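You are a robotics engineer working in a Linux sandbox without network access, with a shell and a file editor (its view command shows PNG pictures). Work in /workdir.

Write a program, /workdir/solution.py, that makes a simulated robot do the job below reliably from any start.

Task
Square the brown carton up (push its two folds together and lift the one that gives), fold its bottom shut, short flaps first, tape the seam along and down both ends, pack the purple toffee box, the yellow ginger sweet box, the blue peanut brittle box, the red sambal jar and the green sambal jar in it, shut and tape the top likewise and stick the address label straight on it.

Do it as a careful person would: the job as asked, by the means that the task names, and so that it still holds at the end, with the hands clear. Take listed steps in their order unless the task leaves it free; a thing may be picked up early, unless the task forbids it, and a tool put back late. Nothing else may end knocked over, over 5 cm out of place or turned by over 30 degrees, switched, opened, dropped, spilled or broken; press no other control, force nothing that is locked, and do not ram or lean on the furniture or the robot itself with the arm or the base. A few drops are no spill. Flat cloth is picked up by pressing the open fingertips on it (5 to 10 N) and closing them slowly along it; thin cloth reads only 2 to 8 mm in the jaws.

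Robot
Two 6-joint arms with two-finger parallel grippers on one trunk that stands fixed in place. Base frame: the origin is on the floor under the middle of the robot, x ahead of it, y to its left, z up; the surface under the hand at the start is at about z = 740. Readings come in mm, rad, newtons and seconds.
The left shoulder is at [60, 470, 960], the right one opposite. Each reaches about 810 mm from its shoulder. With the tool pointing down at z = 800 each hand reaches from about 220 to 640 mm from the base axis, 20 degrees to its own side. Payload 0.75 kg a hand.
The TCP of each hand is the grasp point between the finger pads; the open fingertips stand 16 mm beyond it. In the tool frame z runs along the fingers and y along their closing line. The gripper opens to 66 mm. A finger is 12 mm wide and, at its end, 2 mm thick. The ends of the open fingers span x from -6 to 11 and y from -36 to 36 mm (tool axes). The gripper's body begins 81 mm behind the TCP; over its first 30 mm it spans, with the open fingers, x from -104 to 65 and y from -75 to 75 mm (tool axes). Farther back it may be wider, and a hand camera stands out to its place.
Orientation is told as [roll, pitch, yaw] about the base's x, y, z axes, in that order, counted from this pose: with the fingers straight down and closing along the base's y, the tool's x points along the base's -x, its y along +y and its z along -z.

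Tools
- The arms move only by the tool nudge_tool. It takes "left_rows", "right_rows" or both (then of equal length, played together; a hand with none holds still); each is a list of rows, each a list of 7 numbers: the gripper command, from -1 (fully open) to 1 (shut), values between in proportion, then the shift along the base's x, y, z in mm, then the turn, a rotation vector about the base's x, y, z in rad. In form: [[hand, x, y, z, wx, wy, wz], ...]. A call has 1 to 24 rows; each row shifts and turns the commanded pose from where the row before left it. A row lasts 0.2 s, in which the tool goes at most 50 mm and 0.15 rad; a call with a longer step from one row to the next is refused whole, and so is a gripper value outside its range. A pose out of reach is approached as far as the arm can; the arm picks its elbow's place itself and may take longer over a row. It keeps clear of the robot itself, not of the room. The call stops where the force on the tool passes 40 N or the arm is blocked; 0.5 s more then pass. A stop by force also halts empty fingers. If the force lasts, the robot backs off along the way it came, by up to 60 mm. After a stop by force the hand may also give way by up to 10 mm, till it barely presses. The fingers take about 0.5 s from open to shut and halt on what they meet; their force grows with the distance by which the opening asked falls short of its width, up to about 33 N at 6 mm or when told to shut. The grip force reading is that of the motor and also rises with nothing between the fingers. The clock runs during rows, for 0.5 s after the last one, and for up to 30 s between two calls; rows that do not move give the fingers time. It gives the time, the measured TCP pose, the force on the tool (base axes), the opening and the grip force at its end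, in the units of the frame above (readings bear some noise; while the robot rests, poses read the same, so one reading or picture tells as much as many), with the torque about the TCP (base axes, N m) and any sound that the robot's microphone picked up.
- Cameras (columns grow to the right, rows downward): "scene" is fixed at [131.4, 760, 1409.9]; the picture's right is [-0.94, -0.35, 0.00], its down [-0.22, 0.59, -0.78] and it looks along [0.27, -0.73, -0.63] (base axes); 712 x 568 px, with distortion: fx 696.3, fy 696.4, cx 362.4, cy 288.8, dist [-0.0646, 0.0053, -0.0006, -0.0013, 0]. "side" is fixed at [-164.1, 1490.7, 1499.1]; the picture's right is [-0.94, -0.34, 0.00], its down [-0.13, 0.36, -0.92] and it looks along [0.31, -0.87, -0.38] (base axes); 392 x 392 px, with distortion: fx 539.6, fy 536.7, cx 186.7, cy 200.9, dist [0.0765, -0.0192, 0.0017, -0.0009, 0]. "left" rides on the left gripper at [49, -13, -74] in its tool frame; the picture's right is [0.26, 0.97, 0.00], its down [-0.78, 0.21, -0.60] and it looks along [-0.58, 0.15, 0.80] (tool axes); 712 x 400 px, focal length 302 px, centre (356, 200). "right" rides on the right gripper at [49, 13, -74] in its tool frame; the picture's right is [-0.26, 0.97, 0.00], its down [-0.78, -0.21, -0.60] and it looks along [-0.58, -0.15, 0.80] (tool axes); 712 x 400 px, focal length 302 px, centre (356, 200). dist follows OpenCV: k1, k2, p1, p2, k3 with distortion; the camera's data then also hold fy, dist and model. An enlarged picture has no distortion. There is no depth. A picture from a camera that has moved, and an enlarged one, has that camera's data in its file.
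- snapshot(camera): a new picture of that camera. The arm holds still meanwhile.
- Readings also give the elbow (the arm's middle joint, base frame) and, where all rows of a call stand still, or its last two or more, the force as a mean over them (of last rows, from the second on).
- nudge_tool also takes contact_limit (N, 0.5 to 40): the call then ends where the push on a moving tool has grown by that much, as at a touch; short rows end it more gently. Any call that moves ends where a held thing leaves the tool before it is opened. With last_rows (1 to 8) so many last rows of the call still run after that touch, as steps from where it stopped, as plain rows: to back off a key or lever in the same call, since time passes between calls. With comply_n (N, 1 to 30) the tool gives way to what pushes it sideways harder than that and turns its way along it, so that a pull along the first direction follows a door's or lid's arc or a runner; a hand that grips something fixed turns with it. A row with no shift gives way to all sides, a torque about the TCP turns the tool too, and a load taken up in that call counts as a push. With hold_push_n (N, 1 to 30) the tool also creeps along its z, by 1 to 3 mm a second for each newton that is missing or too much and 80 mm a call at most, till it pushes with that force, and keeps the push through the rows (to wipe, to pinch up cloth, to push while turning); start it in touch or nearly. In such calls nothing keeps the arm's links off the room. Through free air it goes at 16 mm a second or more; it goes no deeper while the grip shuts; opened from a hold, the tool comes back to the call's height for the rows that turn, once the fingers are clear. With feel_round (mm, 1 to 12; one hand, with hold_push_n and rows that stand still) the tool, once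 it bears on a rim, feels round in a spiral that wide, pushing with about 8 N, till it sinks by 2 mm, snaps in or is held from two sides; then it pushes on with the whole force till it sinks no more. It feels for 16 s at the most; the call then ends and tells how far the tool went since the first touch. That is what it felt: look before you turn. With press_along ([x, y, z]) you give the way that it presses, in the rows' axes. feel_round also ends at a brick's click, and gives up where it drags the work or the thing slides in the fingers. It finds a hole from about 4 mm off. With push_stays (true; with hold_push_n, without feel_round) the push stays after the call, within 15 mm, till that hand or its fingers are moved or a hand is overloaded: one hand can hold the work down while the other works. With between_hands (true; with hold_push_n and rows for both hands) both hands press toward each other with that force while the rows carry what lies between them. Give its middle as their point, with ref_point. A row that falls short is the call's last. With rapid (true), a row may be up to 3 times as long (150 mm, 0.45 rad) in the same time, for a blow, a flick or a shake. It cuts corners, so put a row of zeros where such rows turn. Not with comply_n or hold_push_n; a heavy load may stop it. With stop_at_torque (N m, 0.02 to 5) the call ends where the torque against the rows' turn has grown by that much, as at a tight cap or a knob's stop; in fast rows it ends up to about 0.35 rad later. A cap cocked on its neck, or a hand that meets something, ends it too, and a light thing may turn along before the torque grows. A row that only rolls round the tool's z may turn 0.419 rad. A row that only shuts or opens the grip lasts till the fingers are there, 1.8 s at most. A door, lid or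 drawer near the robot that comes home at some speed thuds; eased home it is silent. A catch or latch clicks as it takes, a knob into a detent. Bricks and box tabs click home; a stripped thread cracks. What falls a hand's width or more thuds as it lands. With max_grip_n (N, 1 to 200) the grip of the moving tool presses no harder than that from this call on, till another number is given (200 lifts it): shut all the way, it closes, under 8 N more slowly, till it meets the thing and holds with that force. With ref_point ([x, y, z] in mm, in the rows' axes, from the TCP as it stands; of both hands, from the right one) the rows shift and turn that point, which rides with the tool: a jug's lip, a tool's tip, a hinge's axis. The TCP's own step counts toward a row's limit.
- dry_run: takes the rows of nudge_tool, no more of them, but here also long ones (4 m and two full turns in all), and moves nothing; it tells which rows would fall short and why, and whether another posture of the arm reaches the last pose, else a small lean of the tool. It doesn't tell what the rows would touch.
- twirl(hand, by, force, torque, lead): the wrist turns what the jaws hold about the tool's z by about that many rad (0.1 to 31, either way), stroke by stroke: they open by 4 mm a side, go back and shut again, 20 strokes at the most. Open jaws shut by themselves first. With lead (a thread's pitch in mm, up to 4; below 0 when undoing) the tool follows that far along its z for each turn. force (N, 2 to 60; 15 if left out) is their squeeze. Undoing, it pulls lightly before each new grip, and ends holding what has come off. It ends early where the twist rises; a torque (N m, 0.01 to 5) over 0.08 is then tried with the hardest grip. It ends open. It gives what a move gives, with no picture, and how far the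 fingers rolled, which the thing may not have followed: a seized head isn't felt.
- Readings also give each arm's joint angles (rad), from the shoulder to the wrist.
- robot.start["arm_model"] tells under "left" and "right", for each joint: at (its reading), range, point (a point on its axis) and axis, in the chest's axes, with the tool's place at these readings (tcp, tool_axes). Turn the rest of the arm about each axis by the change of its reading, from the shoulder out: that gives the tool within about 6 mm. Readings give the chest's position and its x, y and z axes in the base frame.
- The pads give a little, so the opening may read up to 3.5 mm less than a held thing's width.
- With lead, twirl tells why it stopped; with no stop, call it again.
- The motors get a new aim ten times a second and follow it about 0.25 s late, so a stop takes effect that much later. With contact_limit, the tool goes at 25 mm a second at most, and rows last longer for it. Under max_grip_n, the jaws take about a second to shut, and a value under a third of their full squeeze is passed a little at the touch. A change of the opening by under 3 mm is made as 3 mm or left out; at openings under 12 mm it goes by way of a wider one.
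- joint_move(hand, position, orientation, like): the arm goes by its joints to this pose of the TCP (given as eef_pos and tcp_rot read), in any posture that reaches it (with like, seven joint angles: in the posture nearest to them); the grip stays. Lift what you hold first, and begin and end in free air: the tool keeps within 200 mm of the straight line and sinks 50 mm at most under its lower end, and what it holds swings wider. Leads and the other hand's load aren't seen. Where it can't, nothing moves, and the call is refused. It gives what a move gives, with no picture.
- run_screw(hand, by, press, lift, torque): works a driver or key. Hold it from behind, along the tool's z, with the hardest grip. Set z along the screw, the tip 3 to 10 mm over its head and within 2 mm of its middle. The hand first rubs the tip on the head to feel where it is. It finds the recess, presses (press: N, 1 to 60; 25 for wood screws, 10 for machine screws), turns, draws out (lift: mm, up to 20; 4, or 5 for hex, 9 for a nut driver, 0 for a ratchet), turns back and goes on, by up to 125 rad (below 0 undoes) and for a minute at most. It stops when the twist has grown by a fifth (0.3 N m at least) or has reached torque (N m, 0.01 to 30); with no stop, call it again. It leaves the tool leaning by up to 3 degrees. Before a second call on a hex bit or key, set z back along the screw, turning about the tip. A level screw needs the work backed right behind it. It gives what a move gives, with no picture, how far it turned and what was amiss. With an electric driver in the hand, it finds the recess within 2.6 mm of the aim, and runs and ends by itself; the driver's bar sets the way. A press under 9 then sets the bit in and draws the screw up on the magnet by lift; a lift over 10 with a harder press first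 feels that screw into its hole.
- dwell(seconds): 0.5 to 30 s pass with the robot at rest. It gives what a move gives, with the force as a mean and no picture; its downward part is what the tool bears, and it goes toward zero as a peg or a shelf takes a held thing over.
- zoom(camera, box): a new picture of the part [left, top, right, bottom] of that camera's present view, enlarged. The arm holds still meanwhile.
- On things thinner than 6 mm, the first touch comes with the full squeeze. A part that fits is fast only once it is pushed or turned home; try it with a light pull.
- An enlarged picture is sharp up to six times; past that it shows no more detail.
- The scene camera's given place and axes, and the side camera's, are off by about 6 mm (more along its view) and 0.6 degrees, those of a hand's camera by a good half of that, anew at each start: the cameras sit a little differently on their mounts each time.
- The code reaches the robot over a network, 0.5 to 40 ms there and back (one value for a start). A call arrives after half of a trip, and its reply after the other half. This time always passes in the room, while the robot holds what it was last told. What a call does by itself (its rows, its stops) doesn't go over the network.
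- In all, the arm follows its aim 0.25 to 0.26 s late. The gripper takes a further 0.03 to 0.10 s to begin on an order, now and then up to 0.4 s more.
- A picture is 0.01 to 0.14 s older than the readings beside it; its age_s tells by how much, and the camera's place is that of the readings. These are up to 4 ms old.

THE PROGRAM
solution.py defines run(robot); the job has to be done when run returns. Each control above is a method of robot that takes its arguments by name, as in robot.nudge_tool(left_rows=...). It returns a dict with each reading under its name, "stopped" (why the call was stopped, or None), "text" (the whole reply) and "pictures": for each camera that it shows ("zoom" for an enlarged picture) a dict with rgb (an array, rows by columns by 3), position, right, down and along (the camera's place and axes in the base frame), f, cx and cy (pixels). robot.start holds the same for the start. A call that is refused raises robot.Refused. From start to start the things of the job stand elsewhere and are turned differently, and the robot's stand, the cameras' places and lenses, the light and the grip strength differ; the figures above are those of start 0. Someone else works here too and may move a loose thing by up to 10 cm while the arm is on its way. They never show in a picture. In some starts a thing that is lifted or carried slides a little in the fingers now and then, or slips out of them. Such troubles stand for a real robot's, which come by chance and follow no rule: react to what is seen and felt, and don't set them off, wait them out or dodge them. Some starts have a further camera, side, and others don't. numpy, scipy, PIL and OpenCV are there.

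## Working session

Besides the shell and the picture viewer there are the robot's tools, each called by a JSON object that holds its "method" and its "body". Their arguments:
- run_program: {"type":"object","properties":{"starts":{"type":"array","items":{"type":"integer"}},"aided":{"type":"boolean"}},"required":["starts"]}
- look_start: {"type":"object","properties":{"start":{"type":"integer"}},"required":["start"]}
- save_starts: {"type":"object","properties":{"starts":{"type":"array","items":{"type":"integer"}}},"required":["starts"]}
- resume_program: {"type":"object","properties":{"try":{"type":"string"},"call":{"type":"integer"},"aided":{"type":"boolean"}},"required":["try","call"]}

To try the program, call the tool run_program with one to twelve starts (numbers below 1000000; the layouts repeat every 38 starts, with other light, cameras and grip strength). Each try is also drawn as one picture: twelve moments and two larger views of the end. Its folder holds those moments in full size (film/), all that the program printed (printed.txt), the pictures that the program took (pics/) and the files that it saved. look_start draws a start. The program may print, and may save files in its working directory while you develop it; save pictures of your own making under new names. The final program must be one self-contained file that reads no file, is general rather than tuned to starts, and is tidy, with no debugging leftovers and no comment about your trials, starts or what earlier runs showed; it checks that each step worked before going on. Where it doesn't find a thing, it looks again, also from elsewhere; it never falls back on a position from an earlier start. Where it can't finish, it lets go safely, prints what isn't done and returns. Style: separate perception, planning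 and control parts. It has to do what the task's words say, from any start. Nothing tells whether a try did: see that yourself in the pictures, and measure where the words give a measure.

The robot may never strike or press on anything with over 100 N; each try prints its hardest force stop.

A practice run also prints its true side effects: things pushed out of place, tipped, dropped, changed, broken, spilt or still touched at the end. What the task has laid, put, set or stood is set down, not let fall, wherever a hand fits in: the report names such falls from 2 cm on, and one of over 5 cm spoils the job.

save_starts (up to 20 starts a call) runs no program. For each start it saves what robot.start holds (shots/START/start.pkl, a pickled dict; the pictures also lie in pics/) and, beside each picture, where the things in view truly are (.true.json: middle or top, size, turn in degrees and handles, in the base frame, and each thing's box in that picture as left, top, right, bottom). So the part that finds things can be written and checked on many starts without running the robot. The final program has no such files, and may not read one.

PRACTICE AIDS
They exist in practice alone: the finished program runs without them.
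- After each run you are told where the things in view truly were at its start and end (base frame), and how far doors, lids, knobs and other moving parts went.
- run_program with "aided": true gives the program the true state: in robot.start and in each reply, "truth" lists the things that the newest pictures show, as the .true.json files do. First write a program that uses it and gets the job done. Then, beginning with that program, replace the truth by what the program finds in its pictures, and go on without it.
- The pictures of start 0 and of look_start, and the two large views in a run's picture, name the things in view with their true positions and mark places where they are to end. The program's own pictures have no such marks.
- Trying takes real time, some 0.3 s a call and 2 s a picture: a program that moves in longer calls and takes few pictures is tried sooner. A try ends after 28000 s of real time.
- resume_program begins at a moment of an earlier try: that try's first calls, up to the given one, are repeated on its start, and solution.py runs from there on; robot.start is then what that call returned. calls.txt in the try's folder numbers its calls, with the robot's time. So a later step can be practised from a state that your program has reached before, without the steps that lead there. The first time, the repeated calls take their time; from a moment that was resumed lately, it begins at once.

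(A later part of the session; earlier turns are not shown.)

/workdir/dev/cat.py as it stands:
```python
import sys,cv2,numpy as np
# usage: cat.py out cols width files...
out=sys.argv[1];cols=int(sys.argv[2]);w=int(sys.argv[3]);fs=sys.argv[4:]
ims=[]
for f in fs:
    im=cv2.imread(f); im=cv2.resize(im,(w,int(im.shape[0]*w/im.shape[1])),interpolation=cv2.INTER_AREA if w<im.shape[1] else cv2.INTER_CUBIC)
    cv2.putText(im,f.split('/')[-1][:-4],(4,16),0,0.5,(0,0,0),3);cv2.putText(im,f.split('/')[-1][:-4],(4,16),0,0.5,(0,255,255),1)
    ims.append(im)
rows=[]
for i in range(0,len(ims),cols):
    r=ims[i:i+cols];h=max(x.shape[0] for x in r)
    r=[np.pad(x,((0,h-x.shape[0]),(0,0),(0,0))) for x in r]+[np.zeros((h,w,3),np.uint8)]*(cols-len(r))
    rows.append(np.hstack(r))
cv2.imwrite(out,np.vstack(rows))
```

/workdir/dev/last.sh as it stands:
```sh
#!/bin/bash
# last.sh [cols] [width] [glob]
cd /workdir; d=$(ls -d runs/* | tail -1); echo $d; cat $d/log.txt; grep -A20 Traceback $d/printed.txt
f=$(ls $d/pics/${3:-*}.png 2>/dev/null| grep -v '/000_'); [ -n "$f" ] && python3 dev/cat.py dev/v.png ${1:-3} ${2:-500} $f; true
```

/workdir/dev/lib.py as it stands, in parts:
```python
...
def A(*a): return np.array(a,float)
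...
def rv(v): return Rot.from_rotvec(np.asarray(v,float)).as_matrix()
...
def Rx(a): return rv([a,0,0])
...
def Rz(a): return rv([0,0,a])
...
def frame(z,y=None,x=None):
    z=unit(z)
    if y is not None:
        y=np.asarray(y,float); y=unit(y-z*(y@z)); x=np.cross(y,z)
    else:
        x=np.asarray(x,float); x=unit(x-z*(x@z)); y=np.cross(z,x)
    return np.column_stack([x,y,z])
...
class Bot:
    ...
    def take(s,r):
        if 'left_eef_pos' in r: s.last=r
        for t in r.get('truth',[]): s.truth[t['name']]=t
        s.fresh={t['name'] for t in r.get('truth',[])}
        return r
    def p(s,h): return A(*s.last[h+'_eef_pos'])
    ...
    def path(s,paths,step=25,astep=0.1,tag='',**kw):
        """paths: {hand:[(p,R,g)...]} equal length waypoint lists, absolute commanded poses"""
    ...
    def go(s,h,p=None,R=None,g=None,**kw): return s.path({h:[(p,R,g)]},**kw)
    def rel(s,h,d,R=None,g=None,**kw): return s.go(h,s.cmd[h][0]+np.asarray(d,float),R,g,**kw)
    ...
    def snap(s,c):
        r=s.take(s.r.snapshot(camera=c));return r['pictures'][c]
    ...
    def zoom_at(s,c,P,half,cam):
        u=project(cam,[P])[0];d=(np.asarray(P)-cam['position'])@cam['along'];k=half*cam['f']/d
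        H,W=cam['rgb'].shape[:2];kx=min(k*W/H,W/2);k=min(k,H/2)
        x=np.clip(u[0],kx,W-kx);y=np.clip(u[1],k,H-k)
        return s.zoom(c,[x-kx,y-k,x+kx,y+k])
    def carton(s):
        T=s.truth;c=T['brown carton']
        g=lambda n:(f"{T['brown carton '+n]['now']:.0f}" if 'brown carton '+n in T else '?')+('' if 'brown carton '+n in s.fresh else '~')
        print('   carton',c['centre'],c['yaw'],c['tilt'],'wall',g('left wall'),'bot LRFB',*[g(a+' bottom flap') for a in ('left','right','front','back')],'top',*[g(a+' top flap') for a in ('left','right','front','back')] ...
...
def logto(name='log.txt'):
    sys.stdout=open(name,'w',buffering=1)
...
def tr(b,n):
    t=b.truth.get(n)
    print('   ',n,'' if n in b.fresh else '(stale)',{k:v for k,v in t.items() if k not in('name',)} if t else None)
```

{"method": "run_program", "body": {"starts": [3], "aided": true}}

```text
start 3: the program ran to its end; ended at 25 s after 20 calls; force stops 0; side effects: paket gun is still touched; picture: runs/011_start3/film.png
truly, at the start (base frame, mm): brown carton middle [414.0, -7.0, 742.0], turned -85.0 degrees; purple toffee box middle [335.0, 192.0, 756.0], turned -92.0 degrees; brown carton inside top [370.0, -11.0, 828.0], turned -85.0 degrees; yellow ginger sweet box middle [447.0, 317.0, 755.0], turned -151.0 degrees; blue peanut brittle box middle [524.0, 213.0, 757.0], turned 12.0 degrees; red sambal jar middle [260.0, 163.0, 770.0], turned -19.0 degrees; green sambal jar middle [258.0, 315.0, 770.0], turned 127.0 degrees; address label middle [623.0, -304.0, 815.0], turned -113.0 degrees; brown carton front bottom flap middle [321.0, -16.0, 742.0], turned to 0.0 degrees (shut 90.0, open 0.0); brown carton left bottom flap middle [321.0, 20.0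, 749.0], turned to 0.0 degrees (shut 90.0, open 0.0); brown carton back bottom flap middle [337.0, -185.0, 752.0], turned to 0.0 degrees (shut 90.0, open 0.0); brown carton left wall middle [411.0, 28.0, 749.0], turned to 2.0 degrees (shut 90.0, open 0.0); brown carton back wall middle [430.0, -176.0, 752.0], turned to 178.0 degrees (shut 90.0, open 0.0); brown carton right bottom flap middle [344.0, -219.0, 745.0], turned to -0.0 degrees (shut 90.0, open 0.0); brown carton right wall middle [433.0, -211.0, 745.0], turned to 2.0 degrees (shut 90.0, open 0.0); brown carton front top flap middle [507.0, 2.0, 742.0], turned to 0.0 degrees (shut 90.0, open 0.0)
truly, at the end (base frame, mm): brown carton middle [414.0, -7.0, 742.0], turned -85.0 degrees; purple toffee box middle [335.0, 192.0, 756.0], turned -92.0 degrees; brown carton inside top [370.0, -11.0, 828.0], turned -85.0 degrees; yellow ginger sweet box middle [447.0, 317.0, 755.0], turned -151.0 degrees; blue peanut brittle box middle [524.0, 213.0, 757.0], turned 12.0 degrees; red sambal jar middle [260.0, 163.0, 770.0], turned -19.0 degrees; green sambal jar middle [258.0, 315.0, 770.0], turned 127.0 degrees; address label middle [623.0, -304.0, 815.0], turned -113.0 degrees; red tape gun middle [465.0, -195.0, 985.0], turned 71.0 degrees; brown carton back wall middle [430.0, -176.0, 752.0], turned to 178.0 degrees (shut 90.0, open 0.0); brown carton right wall middle [433.0, -211.0, 745.0], turned to 2.0 degrees (shut 90.0, open 0.0); brown carton back top flap middle [524.0, -167.0, 752.0], turned to 0.0 degrees (shut 90.0, open 0.0); brown carton right top flap middle [523.0, -202.0, 745.0], turned to -0.0 degrees (shut 90.0, open 0.0); brown carton back bottom flap middle [337.0, -185.0, 752.0], turned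 to 0.0 degrees (shut 90.0, open 0.0); brown carton right bottom flap middle [344.0, -219.0, 745.0], turned to -0.0 degrees (shut 90.0, open 0.0); label feeder middle [647.0, -314.0, 777.0], turned -113.0 degrees
truly, parts that move: brown carton front bottom flap turns from 90 (shut) to 0 (open) degrees: 0 at the start, 0 to 0 on the way, 0 at the end; brown carton left bottom flap turns from 90 (shut) to 0 (open) degrees: 0 at the start, 0 to 0 on the way, 0 at the end; brown carton back bottom flap turns from 90 (shut) to 0 (open) degrees: 0 at the start, 0 to 0 on the way, 0 at the end; brown carton left wall turns from 90 (shut) to 0 (open) degrees: 2 at the start, 2 to 2 on the way, 2 at the end; brown carton back wall turns from 90 (shut) to 0 (open) degrees: 178 at the start, 178 to 178 on the way, 178 at the end; brown carton right bottom flap turns from 90 (shut) to 0 (open) degrees: -0 at the start, -0 to -0 on the way, -0 at the end; brown carton right wall turns from 90 (shut) to 0 (open) degrees: 2 at the start, 2 to 2 on the way, 2 at the end; brown carton front top flap turns from 90 (shut) to 0 (open) degrees: 0 at the start, 0 to 0 on the way, 0 at the end
```

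```bash
/workdir/dev/last.sh 3 500
```

```text
runs/011_start3
 t=3.6 | l p=[ 302.8  346.9 1053.1] dp=[ 2.8 -3.1  3.1] dR=[-0.3 -0.4  0.3] F=[ 1.1 -1.3  0.6] w=66.0/0 | r p=[ 331.6 -436.5 1005.6] dp=[1.6 3.5 5.6] dR=[ 1.   0.1 -0.4] F=[ 2.5 -0.4  0.3] w=66.0/0
 t=5.8 | r p=[ 371.2 -528.6  849.4] dp=[ 0.4  2.3 11.1] dR=[ 0.7 -0.5  1.5] F=[1.  0.5 1. ] w=66.0/0
 t=6.6 | r p=[ 370.5 -532.2  838.9] dp=[ 0.1  0.7 10.6] dR=[ 1.4 -0.6  0.7] F=[-0.3  0.3  1.6] w=66.0/0
 t=7.7 | r p=[ 403.8 -524.4  776.5] dp=[-6.5  0.2  7.5] dR=[1.  0.5 0.4] F=[-0.8  0.   1.5] w=66.0/0
 t=8.4 | r p=[ 410.4 -523.7  769.7] dp=[-5.7  1.1  7.5] dR=[1.3 0.4 0.2] F=[-0.9 -0.5  1.6] w=66.0/0
 t=10.2 | r p=[ 411.6 -524.9  769.6] dp=[-4.5 -0.1  7.4] dR=[ 1.3  0.1 -0.2] F=[-2.7 -1.   5. ] w=22.4/26
    red tape gun  {'centre': [453.0, -488.0, 769.0], 'size': [307.0, 125.0, 58.0], 'yaw': 10.0, 'tilt': 0, 'foot_top_z': [740.0, 798.0], 'handles': [[364.0, -522.0, 769.0]]}
 t=13.2 | r p=[ 406.6 -522.1  876.1] dp=[-9.5  2.7 -6.1] dR=[1.5 2.2 0.6] F=[-0.5  0.3 -6.2] w=21.8/26
 t=15.7 | l p=[ 301.6  347.9 1052.4] dp=[ 1.6 -2.1  2.4] dR=[-0.3 -0.2  0.4] F=[ 1.7 -0.8  0.2] w=66.0/0 | r p=[ 406.9 -522.2  876.7] dp=[-9.2  2.6 -5.5] dR=[1.4 2.2 0.7] F=[-0.3  0.3 -5.5] w=21.8/26
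    red tape gun  {'centre': [451.0, -489.0, 864.0], 'size': [307.0, 125.0, 58.0], 'yaw': 13.0, 'tilt': 13, 'foot_top_z': [800.0, 929.0], 'handles': [[366.0, -526.0, 885.0]]}
 t=17.1 | r p=[ 410.1 -523.6  973.2] dp=[-6.   1.2 -9. ] dR=[1.4 2.4 0.6] F=[-0.5 -0.1 -5.8] w=21.8/26
 t=24.6 | r p=[ 452.7 -202.4 1049.6] dp=[ 2.7 -2.4 -0.4] dR=[-2.1  0.2 -0.6] F=[ 0.2 -0.9 -3.4] w=21.8/26
    red tape gun  {'centre': [465.0, -195.0, 985.0], 'size': [307.0, 125.0, 58.0], 'yaw': 71.0, 'tilt': 94, 'foot_top_z': [828.0, 1142.0], 'handles': [[445.0, -202.0, 1078.0]]}
[14.1 11.1 95.8 61.5 68.9 82.9]
```

View /workdir/dev/v.png

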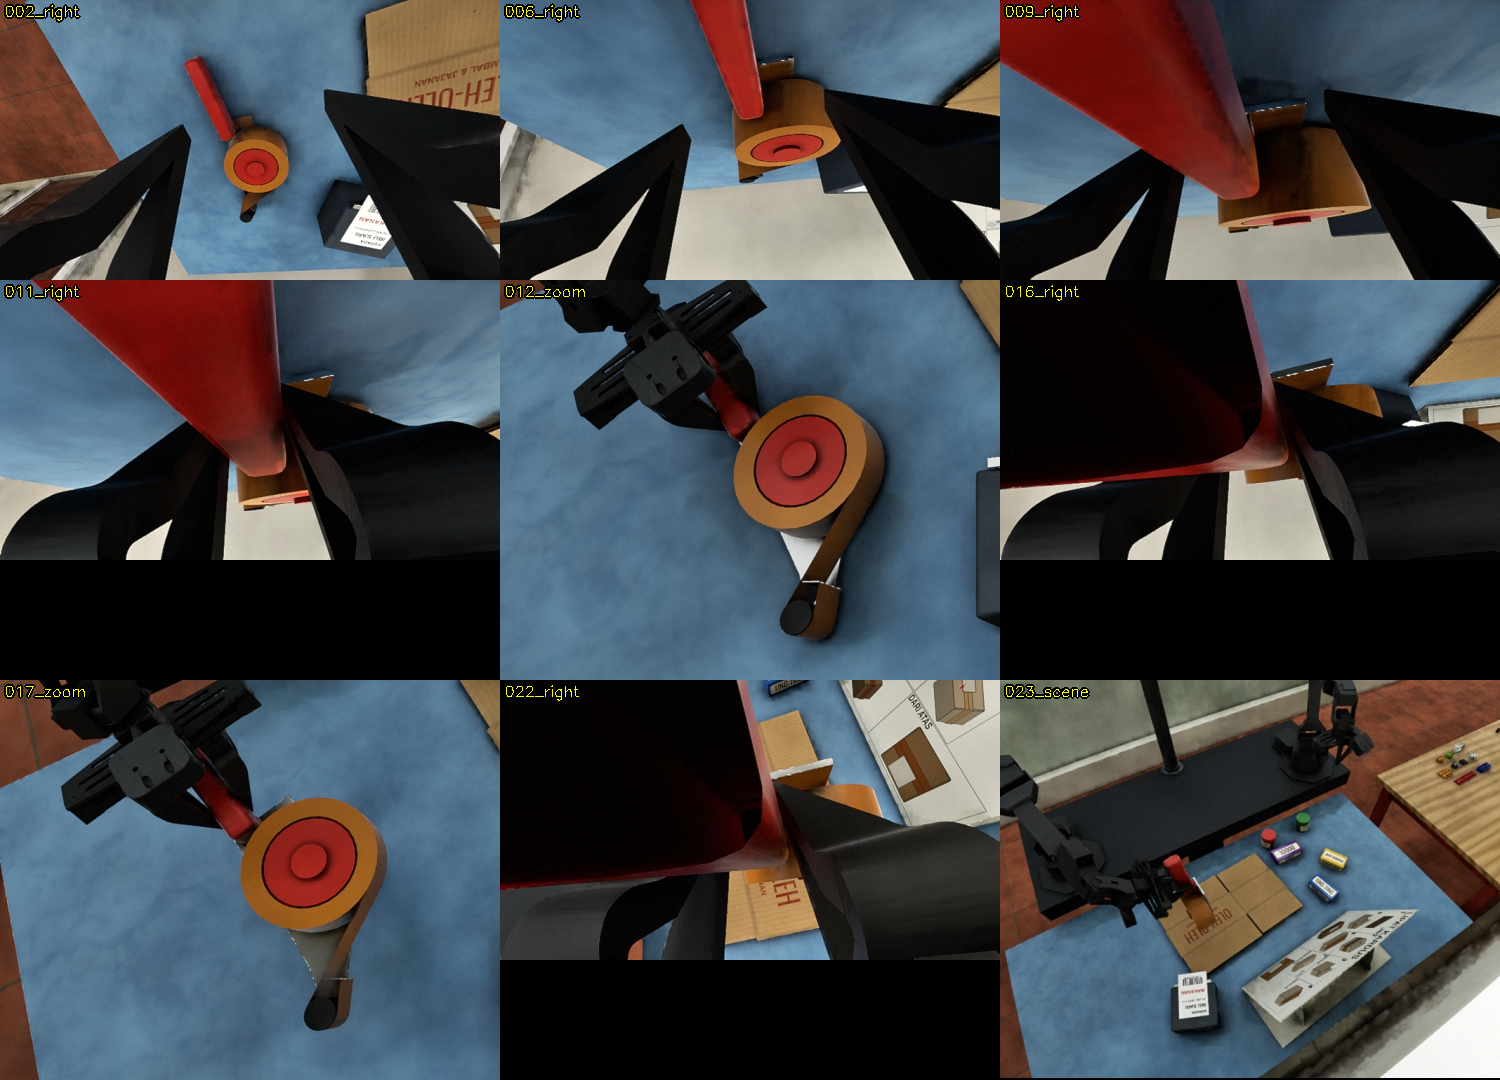

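```bash
cd /workdir; tail -3 runs/011_start3/calls.txt; cat > solution.py <<'E'
import sys;sys.path.insert(0,'/workdir/dev')
from lib import *
def run(robot):
    logto()
    b=Bot(robot);h='right';cam=b.snap('scene');b.g[h]=1
    def pic(): b.zoom_at('scene',A(420,-185,790),150,cam);tr(b,'red tape gun');b.carton()
    # left hand looks from the side
    R=frame(A(0,-1,-.45),x=-Z)
    b.go('left',A(400,60,900),Rz(0)@frame(A(0,-1,-1.6),x=A(0,1,0)))
    b.rel(h,A(70,0,-60))
    b.rel(h,A(0,0,-60),contact_limit=5);pic();b.snap('left')
    b.rel(h,A(0,0,-4))
    b.rel(h,A(-60,0,0),step=8);pic();b.snap('left')
    b.rel(h,A(-60,0,0),step=8);pic();b.snap('left')
    b.rel(h,A(-40,0,40),step=8);pic();b.snap('left')
    print([n for n in b.truth])
E
```

```text
18 24.6 s nudge_tool
19 24.6 s snapshot
20 24.7 s snapshot
```

{"method": "resume_program", "body": {"try": "011_start3", "call": 23, "aided": true}}

```text
refused: call: 1 to 20 in that try
```

```bash
/workdir/dev/last.sh 2 712
```

```text
runs/011_start3
 t=3.6 | l p=[ 302.8  346.9 1053.1] dp=[ 2.8 -3.1  3.1] dR=[-0.3 -0.4  0.3] F=[ 1.1 -1.3  0.6] w=66.0/0 | r p=[ 331.6 -436.5 1005.6] dp=[1.6 3.5 5.6] dR=[ 1.   0.1 -0.4] F=[ 2.5 -0.4  0.3] w=66.0/0
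 t=5.8 | r p=[ 371.2 -528.6  849.4] dp=[ 0.4  2.3 11.1] dR=[ 0.7 -0.5  1.5] F=[1.  0.5 1. ] w=66.0/0
 t=6.6 | r p=[ 370.5 -532.2  838.9] dp=[ 0.1  0.7 10.6] dR=[ 1.4 -0.6  0.7] F=[-0.3  0.3  1.6] w=66.0/0
 t=7.7 | r p=[ 403.8 -524.4  776.5] dp=[-6.5  0.2  7.5] dR=[1.  0.5 0.4] F=[-0.8  0.   1.5] w=66.0/0
 t=8.4 | r p=[ 410.4 -523.7  769.7] dp=[-5.7  1.1  7.5] dR=[1.3 0.4 0.2] F=[-0.9 -0.5  1.6] w=66.0/0
 t=10.2 | r p=[ 411.6 -524.9  769.6] dp=[-4.5 -0.1  7.4] dR=[ 1.3  0.1 -0.2] F=[-2.7 -1.   5. ] w=22.4/26
    red tape gun  {'centre': [453.0, -488.0, 769.0], 'size': [307.0, 125.0, 58.0], 'yaw': 10.0, 'tilt': 0, 'foot_top_z': [740.0, 798.0], 'handles': [[364.0, -522.0, 769.0]]}
 t=13.2 | r p=[ 406.6 -522.1  876.1] dp=[-9.5  2.7 -6.1] dR=[1.5 2.2 0.6] F=[-0.5  0.3 -6.2] w=21.8/26
 t=15.7 | l p=[ 301.6  347.9 1052.4] dp=[ 1.6 -2.1  2.4] dR=[-0.3 -0.2  0.4] F=[ 1.7 -0.8  0.2] w=66.0/0 | r p=[ 406.9 -522.2  876.7] dp=[-9.2  2.6 -5.5] dR=[1.4 2.2 0.7] F=[-0.3  0.3 -5.5] w=21.8/26
    red tape gun  {'centre': [451.0, -489.0, 864.0], 'size': [307.0, 125.0, 58.0], 'yaw': 13.0, 'tilt': 13, 'foot_top_z': [800.0, 929.0], 'handles': [[366.0, -526.0, 885.0]]}
 t=17.1 | r p=[ 410.1 -523.6  973.2] dp=[-6.   1.2 -9. ] dR=[1.4 2.4 0.6] F=[-0.5 -0.1 -5.8] w=21.8/26
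 t=24.6 | r p=[ 452.7 -202.4 1049.6] dp=[ 2.7 -2.4 -0.4] dR=[-2.1  0.2 -0.6] F=[ 0.2 -0.9 -3.4] w=21.8/26
    red tape gun  {'centre': [465.0, -195.0, 985.0], 'size': [307.0, 125.0, 58.0], 'yaw': 71.0, 'tilt': 94, 'foot_top_z': [828.0, 1142.0], 'handles': [[445.0, -202.0, 1078.0]]}
[14.1 11.1 95.8 61.5 68.9 82.9]
```

View /workdir/dev/v.png

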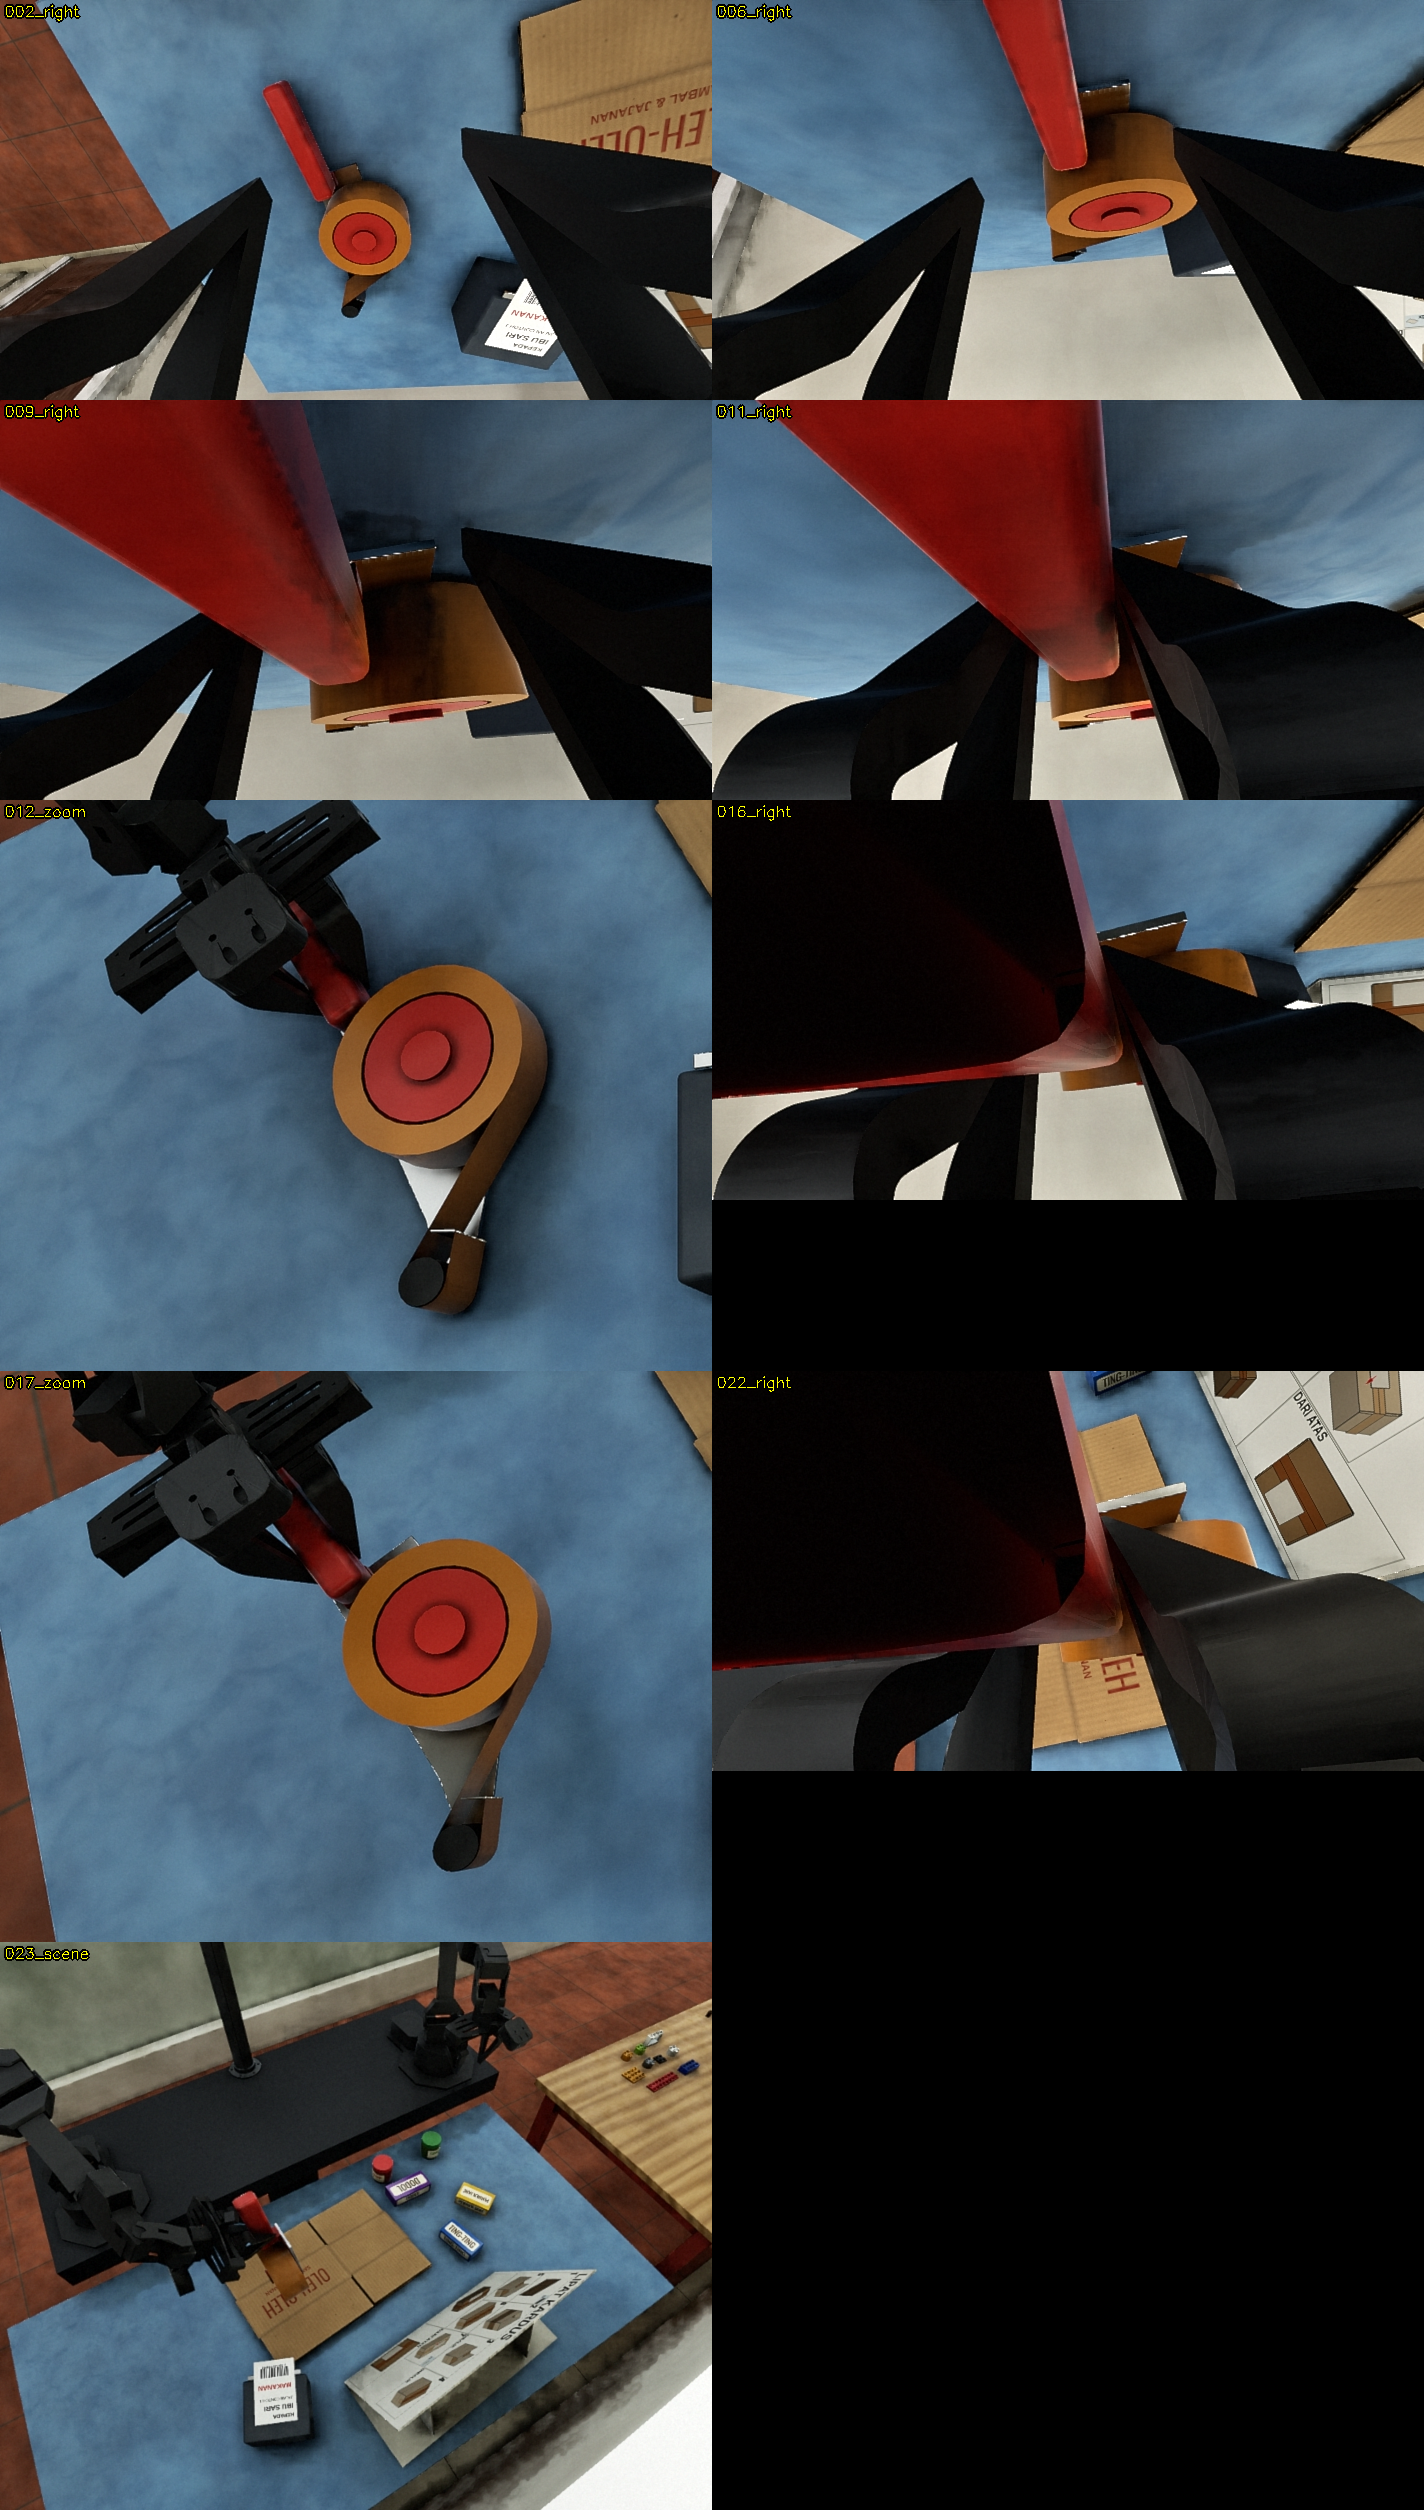

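{"method": "resume_program", "body": {"try": "011_start3", "call": 20, "aided": true}}

```text
start 3: the program ran to its end; ended at 39 s after 16 calls; force stops 0; side effects: paket gun is still touched; picture: runs/012_start3/film.png
truly, at the start (base frame, mm): brown carton middle [414.0, -7.0, 742.0], turned -85.0 degrees; purple toffee box middle [335.0, 192.0, 756.0], turned -92.0 degrees; brown carton inside top [370.0, -11.0, 828.0], turned -85.0 degrees; yellow ginger sweet box middle [447.0, 317.0, 755.0], turned -151.0 degrees; blue peanut brittle box middle [524.0, 213.0, 757.0], turned 12.0 degrees; red sambal jar middle [260.0, 163.0, 770.0], turned -19.0 degrees; green sambal jar middle [258.0, 315.0, 770.0], turned 127.0 degrees; address label middle [623.0, -304.0, 815.0], turned -113.0 degrees; brown carton front bottom flap middle [321.0, -16.0, 742.0], turned to 0.0 degrees (shut 90.0, open 0.0); brown carton left bottom flap middle [321.0, 20.0, 749.0], turned to 0.0 degrees (shut 90.0, open 0.0); brown carton back bottom flap middle [337.0, -185.0, 752.0], turned to 0.0 degrees (shut 90.0, open 0.0); brown carton left wall middle [411.0, 28.0, 749.0], turned to 2.0 degrees (shut 90.0, open 0.0); brown carton back wall middle [430.0, -176.0, 752.0], turned to 178.0 degrees (shut 90.0, open 0.0); brown carton right bottom flap middle [344.0, -219.0, 745.0], turned to -0.0 degrees (shut 90.0, open 0.0); brown carton right wall middle [433.0, -211.0, 745.0], turned to 2.0 degrees (shut 90.0, open 0.0); brown carton front top flap middle [507.0, 2.0, 742.0], turned to 0.0 degrees (shut 90.0, open 0.0)
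truly, at the end (base frame, mm): brown carton middle [414.0, -7.0, 742.0], turned -85.0 degrees; purple toffee box middle [335.0, 192.0, 756.0], turned -92.0 degrees; brown carton inside top [370.0, -11.0, 829.0], turned -85.0 degrees; yellow ginger sweet box middle [447.0, 317.0, 755.0], turned -151.0 degrees; blue peanut brittle box middle [524.0, 213.0, 757.0], turned 12.0 degrees; red sambal jar middle [260.0, 163.0, 770.0], turned -19.0 degrees; green sambal jar middle [258.0, 315.0, 770.0], turned 127.0 degrees; address label middle [623.0, -304.0, 815.0], turned -113.0 degrees; red tape gun middle [373.0, -195.0, 939.0], turned 84.0 degrees; brown carton left wall middle [411.0, 28.0, 749.0], turned to 2.0 degrees (shut 90.0, open 0.0); brown carton left bottom flap middle [321.0, 20.0, 749.0], turned to 0.0 degrees (shut 90.0, open 0.0); brown carton left top flap middle [500.0, 37.0, 749.0], turned to 0.0 degrees (shut 90.0, open 0.0); brown carton front bottom flap middle [321.0, -16.0, 742.0], turned to -0.0 degrees (shut 90.0, open 0.0); brown carton front top flap middle [507.0, 2.0, 742.0], turned to -0.0 degrees (shut 90.0, open 0.0); brown carton back bottom flap middle [337.0, -185.0, 751.0], turned to 0.4 degrees (shut 90.0, open 0.0); brown carton right bottom flap middle [344.0, -219.0, 745.0], turned to 0.0 degrees (shut 90.0, open 0.0)
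truly, parts that move: brown carton front bottom flap turns from 90 (shut) to 0 (open) degrees: 0 at the start, 0 to 0 on the way, -0 at the end; brown carton left bottom flap turns from 90 (shut) to 0 (open) degrees: 0 at the start, 0 to 0 on the way, 0 at the end; brown carton back bottom flap turns from 90 (shut) to 0 (open) degrees: 0 at the start, 0 to 0.4 on the way, 0.4 at the end; brown carton left wall turns from 90 (shut) to 0 (open) degrees: 2 at the start, 2 to 2 on the way, 2 at the end; brown carton back wall turns from 90 (shut) to 0 (open) degrees: 178 at the start, 178 to 178 on the way, 178 at the end; brown carton right bottom flap turns from 90 (shut) to 0 (open) degrees: -0 at the start, -0 to -0 on the way, 0 at the end; brown carton right wall turns from 90 (shut) to 0 (open) degrees: 2 at the start, 2 to 2 on the way, 2 at the end; brown carton front top flap turns from 90 (shut) to 0 (open) degrees: 0 at the start, 0 to 0 on the way, -0 at the end
```

```bash
/workdir/dev/last.sh 4 420
```

```text
runs/012_start3
 t=28.6 | l p=[397.   66.4 894.3] dp=[-3.   6.4 -5.7] dR=[0.4 1.5 0.1] F=[-1.8  2.9 -0.3] w=66.0/0
 t=30.0 | r p=[ 516.3 -199.3  982.5] dp=[-6.5  3.1 -7.2] dR=[-0.3  1.4  0.1] F=[-3.4 -0.7 -3.7] w=21.8/26
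 t=31.8 | r p=[ 520.5 -197.9  969.8] dp=[-2.3  4.5 40.1] dR=[ 0.8  0.5 -0.2] F=[-0.4  0.5  0.3] w=21.8/26 ## stopped in row 2 (right hand): the force on the tool changed by as much as was asked; the commanded pose now lies on the row's line, as far along as the tool got
    red tape gun  {'centre': [530.0, -188.0, 906.0], 'size': [307.0, 125.0, 58.0], 'yaw': 84.0, 'tilt': 95, 'foot_top_z': [750.0, 1062.0], 'handles': [[512.0, -197.0, 999.0]]}
   carton [414.0, -7.0, 746.0] -85.0 2 wall 2 bot LRFB 0 -0~ 0 0~ top 0 0 0 0
 t=32.6 | r p=[ 520.5 -197.9  969.7] dp=[0.  0.  3.9] dR=[ 0.   0.1 -0. ] F=[ 0.8 -0.4  2.3] w=21.8/26
 t=34.7 | r p=[ 466.  -201.3  969.5] dp=[ 5.5 -3.4  3.7] dR=[ 0.  -0.  -0.7] F=[3.  0.5 2.3] w=21.8/26
    red tape gun  {'centre': [474.0, -193.0, 906.0], 'size': [307.0, 125.0, 58.0], 'yaw': 84.0, 'tilt': 95, 'foot_top_z': [750.0, 1062.0], 'handles': [[456.0, -201.0, 999.0]]}
   carton [414.0, -7.0, 746.0] -85.0 2 wall 2 bot LRFB 0 -0~ 0 0~ top 0 0~ 0 0~
 t=36.9 | r p=[ 404.7 -200.4  969.2] dp=[ 4.2 -2.5  3.4] dR=[-0.2  0.  -0.6] F=[ 2.9 -0.7  0.9] w=21.8/26
    red tape gun  {'centre': [413.0, -193.0, 906.0], 'size': [307.0, 125.0, 58.0], 'yaw': 84.0, 'tilt': 95, 'foot_top_z': [750.0, 1062.0], 'handles': [[394.0, -201.0, 999.0]]}
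   carton [414.0, -7.0, 746.0] -85.0 2 wall 2 bot LRFB 0 -0~ -0 0 top 0 0~ -0 0~
 t=39.1 | r p=[ 364.  -200.5 1003.1] dp=[ 3.5 -2.6 -2.7] dR=[-1.   0.3 -0.1] F=[ 2.5  1.7 -4.5] w=21.8/26
    red tape gun  {'centre': [373.0, -195.0, 939.0], 'size': [307.0, 125.0, 58.0], 'yaw': 84.0, 'tilt': 94, 'foot_top_z': [784.0, 1095.0], 'handles': [[355.0, -201.0, 1032.0]]}
   carton [414.0, -7.0, 742.0] -85.0 0 wall 2 bot LRFB 0 0 -0 0 top 0 0~ -0 0~
['brown carton', 'purple toffee box', 'brown carton inside', 'yellow ginger sweet box', 'blue peanut brittle box', 'red sambal jar', 'green sambal jar', 'address label', 'red tape gun', 'brown carton back wall', 'brown carton right wall', 'brown carton back top flap', 'brown carton right top flap', 'brown carton back bottom flap', 'brown carton right bottom flap', 'label feeder', 'brown carton left wall', 'brown carton left bottom flap', 'brown carton left top flap', 'brown carton front bottom flap', 'brown carton front top flap']
```

View /workdir/dev/v.png

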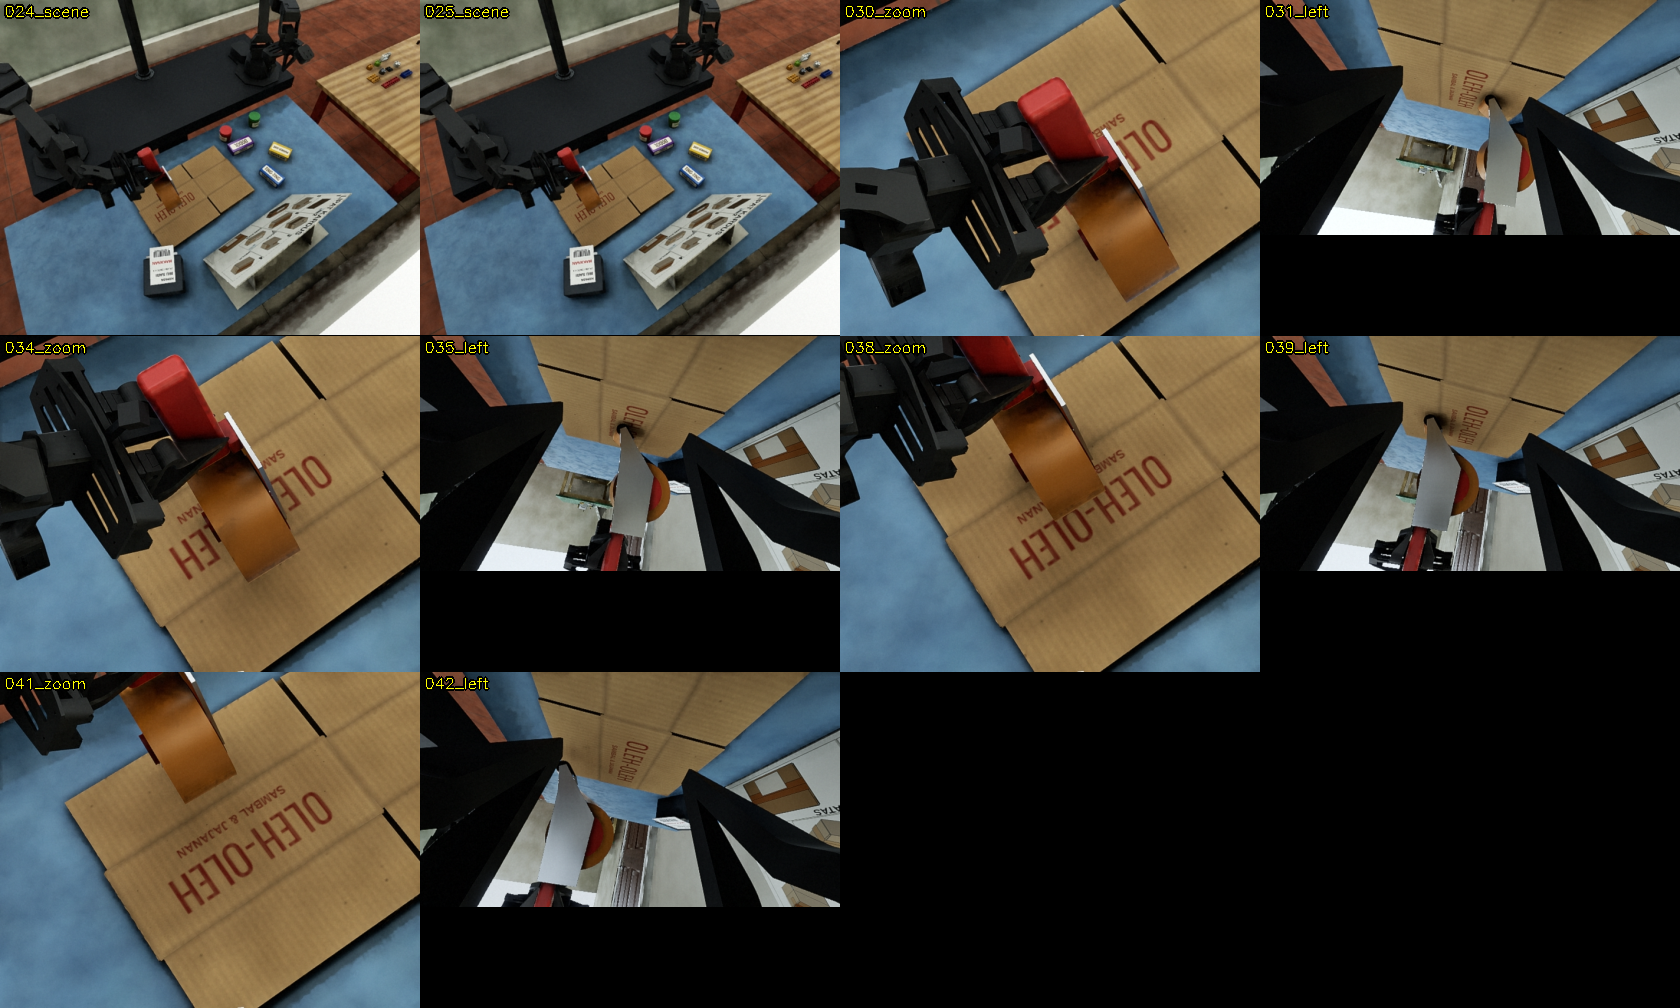

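```bash
cd /workdir; cat >> dev/lib.py <<'E'
def about(b,h,P,w,**kw):
    """turn the commanded pose about world point P"""
    n=max(1,int(np.ceil(np.linalg.norm(w)/.05)));p,R=b.cmd[h]
    return b.path({h:[(P+rv(w*k/n)@(p-P),rv(w*k/n)@R) for k in range(1,n+1)]},**kw)
E
cat > solution.py <<'E'
import sys;sys.path.insert(0,'/workdir/dev')
from lib import *
def run(robot):
    logto()
    b=Bot(robot);h='right';cam=robot.start['pictures']['scene'];b.take(robot.dwell(seconds=.5));b.g[h]=1
    def pic(): b.zoom_at('scene',A(420,-185,770),150,cam);tr(b,'red tape gun')
    def roller(): return b.p(h)+A(-28,10,-205)
    b.rel(h,A(50,0,-50),Rx(-5*D)@b.cmd[h][1])
    b.rel(h,A(0,0,-60),contact_limit=5)
    b.rel(h,A(0,0,-12))
    b.rel(h,A(-80,0,0),step=5)
    b.rel(h,A(80,0,0),step=5)
    b.rel(h,A(0,0,30));P=roller()
    about(b,h,P,A(0,35*D,0))
    b.rel(h,A(0,0,-60),contact_limit=5);b.rel(h,A(0,0,-8));pic()
    b.rel(h,A(-100,0,0),step=5)
    b.rel(h,A(-60,0,60),step=8);pic()
E
```

```text
(no output)
```

{"method": "resume_program", "body": {"try": "011_start3", "call": 20, "aided": true}}

```text
start 3: the program ran to its end; ended at 50 s after 14 calls; force stops 0; side effects: paket gun is still touched; picture: runs/013_start3/film.png
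truly, at the start (base frame, mm): brown carton middle [414.0, -7.0, 742.0], turned -85.0 degrees; purple toffee box middle [335.0, 192.0, 756.0], turned -92.0 degrees; brown carton inside top [370.0, -11.0, 828.0], turned -85.0 degrees; yellow ginger sweet box middle [447.0, 317.0, 755.0], turned -151.0 degrees; blue peanut brittle box middle [524.0, 213.0, 757.0], turned 12.0 degrees; red sambal jar middle [260.0, 163.0, 770.0], turned -19.0 degrees; green sambal jar middle [258.0, 315.0, 770.0], turned 127.0 degrees; address label middle [623.0, -304.0, 815.0], turned -113.0 degrees; brown carton front bottom flap middle [321.0, -16.0, 742.0], turned to 0.0 degrees (shut 90.0, open 0.0); brown carton left bottom flap middle [321.0, 20.0, 749.0], turned to 0.0 degrees (shut 90.0, open 0.0); brown carton back bottom flap middle [337.0, -185.0, 752.0], turned to 0.0 degrees (shut 90.0, open 0.0); brown carton left wall middle [411.0, 28.0, 749.0], turned to 2.0 degrees (shut 90.0, open 0.0); brown carton back wall middle [430.0, -176.0, 752.0], turned to 178.0 degrees (shut 90.0, open 0.0); brown carton right bottom flap middle [344.0, -219.0, 745.0], turned to -0.0 degrees (shut 90.0, open 0.0); brown carton right wall middle [433.0, -211.0, 745.0], turned to 2.0 degrees (shut 90.0, open 0.0); brown carton front top flap middle [507.0, 2.0, 742.0], turned to 0.0 degrees (shut 90.0, open 0.0)
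truly, at the end (base frame, mm): brown carton middle [414.0, -7.0, 742.0], turned -85.0 degrees; purple toffee box middle [335.0, 192.0, 756.0], turned -92.0 degrees; brown carton inside top [370.0, -11.0, 828.0], turned -85.0 degrees; yellow ginger sweet box middle [447.0, 317.0, 755.0], turned -151.0 degrees; blue peanut brittle box middle [524.0, 213.0, 757.0], turned 12.0 degrees; red sambal jar middle [260.0, 163.0, 770.0], turned -19.0 degrees; green sambal jar middle [258.0, 315.0, 770.0], turned 127.0 degrees; address label middle [623.0, -304.0, 815.0], turned -113.0 degrees; red tape gun middle [422.0, -201.0, 912.0], turned -178.0 degrees; brown carton back wall middle [430.0, -176.0, 752.0], turned to 178.0 degrees (shut 90.0, open 0.0); brown carton right wall middle [433.0, -211.0, 745.0], turned to 2.0 degrees (shut 90.0, open 0.0); brown carton back bottom flap middle [337.0, -185.0, 751.0], turned to 0.4 degrees (shut 90.0, open 0.0); brown carton back top flap middle [524.0, -167.0, 752.0], turned to 0.0 degrees (shut 90.0, open 0.0); brown carton right bottom flap middle [344.0, -219.0, 745.0], turned to 0.0 degrees (shut 90.0, open 0.0); brown carton right top flap middle [523.0, -202.0, 745.0], turned to 0.0 degrees (shut 90.0, open 0.0); brown carton front bottom flap middle [321.0, -16.0, 742.0], turned to -0.0 degrees (shut 90.0, open 0.0)
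truly, parts that move: brown carton front bottom flap turns from 90 (shut) to 0 (open) degrees: 0 at the start, 0 to 0 on the way, -0 at the end; brown carton left bottom flap turns from 90 (shut) to 0 (open) degrees: 0 at the start, 0 to 0 on the way, 0 at the end; brown carton back bottom flap turns from 90 (shut) to 0 (open) degrees: 0 at the start, 0 to 0.4 on the way, 0.4 at the end; brown carton left wall turns from 90 (shut) to 0 (open) degrees: 2 at the start, 2 to 2 on the way, 2 at the end; brown carton back wall turns from 90 (shut) to 0 (open) degrees: 178 at the start, 178 to 178 on the way, 178 at the end; brown carton right bottom flap turns from 90 (shut) to 0 (open) degrees: -0 at the start, -0 to -0 on the way, 0 at the end; brown carton right wall turns from 90 (shut) to 0 (open) degrees: 2 at the start, 2 to 2 on the way, 2 at the end; brown carton front top flap turns from 90 (shut) to 0 (open) degrees: 0 at the start, 0 to 0 on the way, -0 at the end
```

```bash
/workdir/dev/last.sh 2 500 '*zoom'
```

```text
runs/013_start3
 t=26.8 | r p=[ 496.8 -199.3  994.1] dp=[-6.   3.1 -5.6] dR=[0.1 1.2 0. ] F=[-3.5 -0.6 -3.5] w=21.8/26
 t=29.1 | r p=[ 499.8 -197.5  969.1] dp=[-3.   4.9 29.4] dR=[ 1.   0.7 -0.3] F=[-0.2  0.7  1.2] w=21.8/26 ## stopped in row 3 (right hand): the force on the tool changed by as much as was asked; the commanded pose now lies on the row's line, as far along as the tool got
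 t=29.9 | r p=[ 501.2 -197.   968.8] dp=[ 1.4  0.5 11.7] dR=[ 0.4 -0.7 -0.2] F=[0.6 0.6 5.1] w=21.8/26
 t=33.6 | r p=[ 428.  -199.7  968.5] dp=[ 8.2 -2.2 11.4] dR=[ 0.9 -0.9 -1.2] F=[ 2.4 -0.3  7.9] w=21.8/26
 t=37.3 | r p=[ 496.2 -194.7  966.4] dp=[-3.6  2.8  9.3] dR=[ 0.8 -0.   0. ] F=[-4.1 -1.3  6.2] w=22.1/27
 t=38.2 | r p=[ 496.4 -198.5  970.6] dp=[ -3.4  -1.  -16.5] dR=[-1.   1.4  0.5] F=[-0.8 -0.6 -4.7] w=22.1/26
 t=41.1 | r p=[ 596.5 -199.2  938.8] dp=[-24.7  -1.7   9.8] dR=[-1.3 -7.9 -0.2] F=[-3.2 -1.1 -4.1] w=21.8/26 ## right hand out of reach, approached as far as the arm can: row 11 (row 11: joint 2 at its end (1 is at the shoulder); short by 11.0 mm and 0.052 rad)
 t=42.4 | r p=[ 597.1 -199.4  928.3] dp=[-24.1  -1.9  59.3] dR=[-1.1 -7.1 -0.4] F=[ 2.7 -0.3  0. ] w=22.1/26 ## stopped in row 1 (right hand): the force on the tool changed by as much as was asked; the commanded pose now lies on the row's line, as far along as the tool got
 t=43.1 | r p=[ 595.9 -199.   919.9] dp=[-1.2  0.4 -0.4] dR=[ 0.8  0.5 -0.5] F=[6.7 0.  2.8] w=22.8/26
    red tape gun  {'centre': [579.0, -193.0, 855.0], 'size': [307.0, 125.0, 58.0], 'yaw': 179.0, 'tilt': 89, 'foot_top_z': [692.0, 1018.0], 'handles': [[615.0, -193.0, 943.0]]}
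 t=47.7 | r p=[ 498.5 -202.8  920.5] dp=[ 1.4 -3.4  0.2] dR=[ 0.4  0.2 -0.5] F=[ 4.5 -0.2 -1.1] w=22.8/26
 t=50.4 | r p=[ 438.5 -202.1  978.6] dp=[ 1.4 -2.7 -1.7] dR=[-0.  -0.8  0.4] F=[ 3.7  0.2 -4.5] w=21.8/26
    red tape gun  {'centre': [422.0, -201.0, 912.0], 'size': [307.0, 125.0, 58.0], 'yaw': -178.0, 'tilt': 89, 'foot_top_z': [746.0, 1077.0], 'handles': [[449.0, -200.0, 1003.0]]}
```

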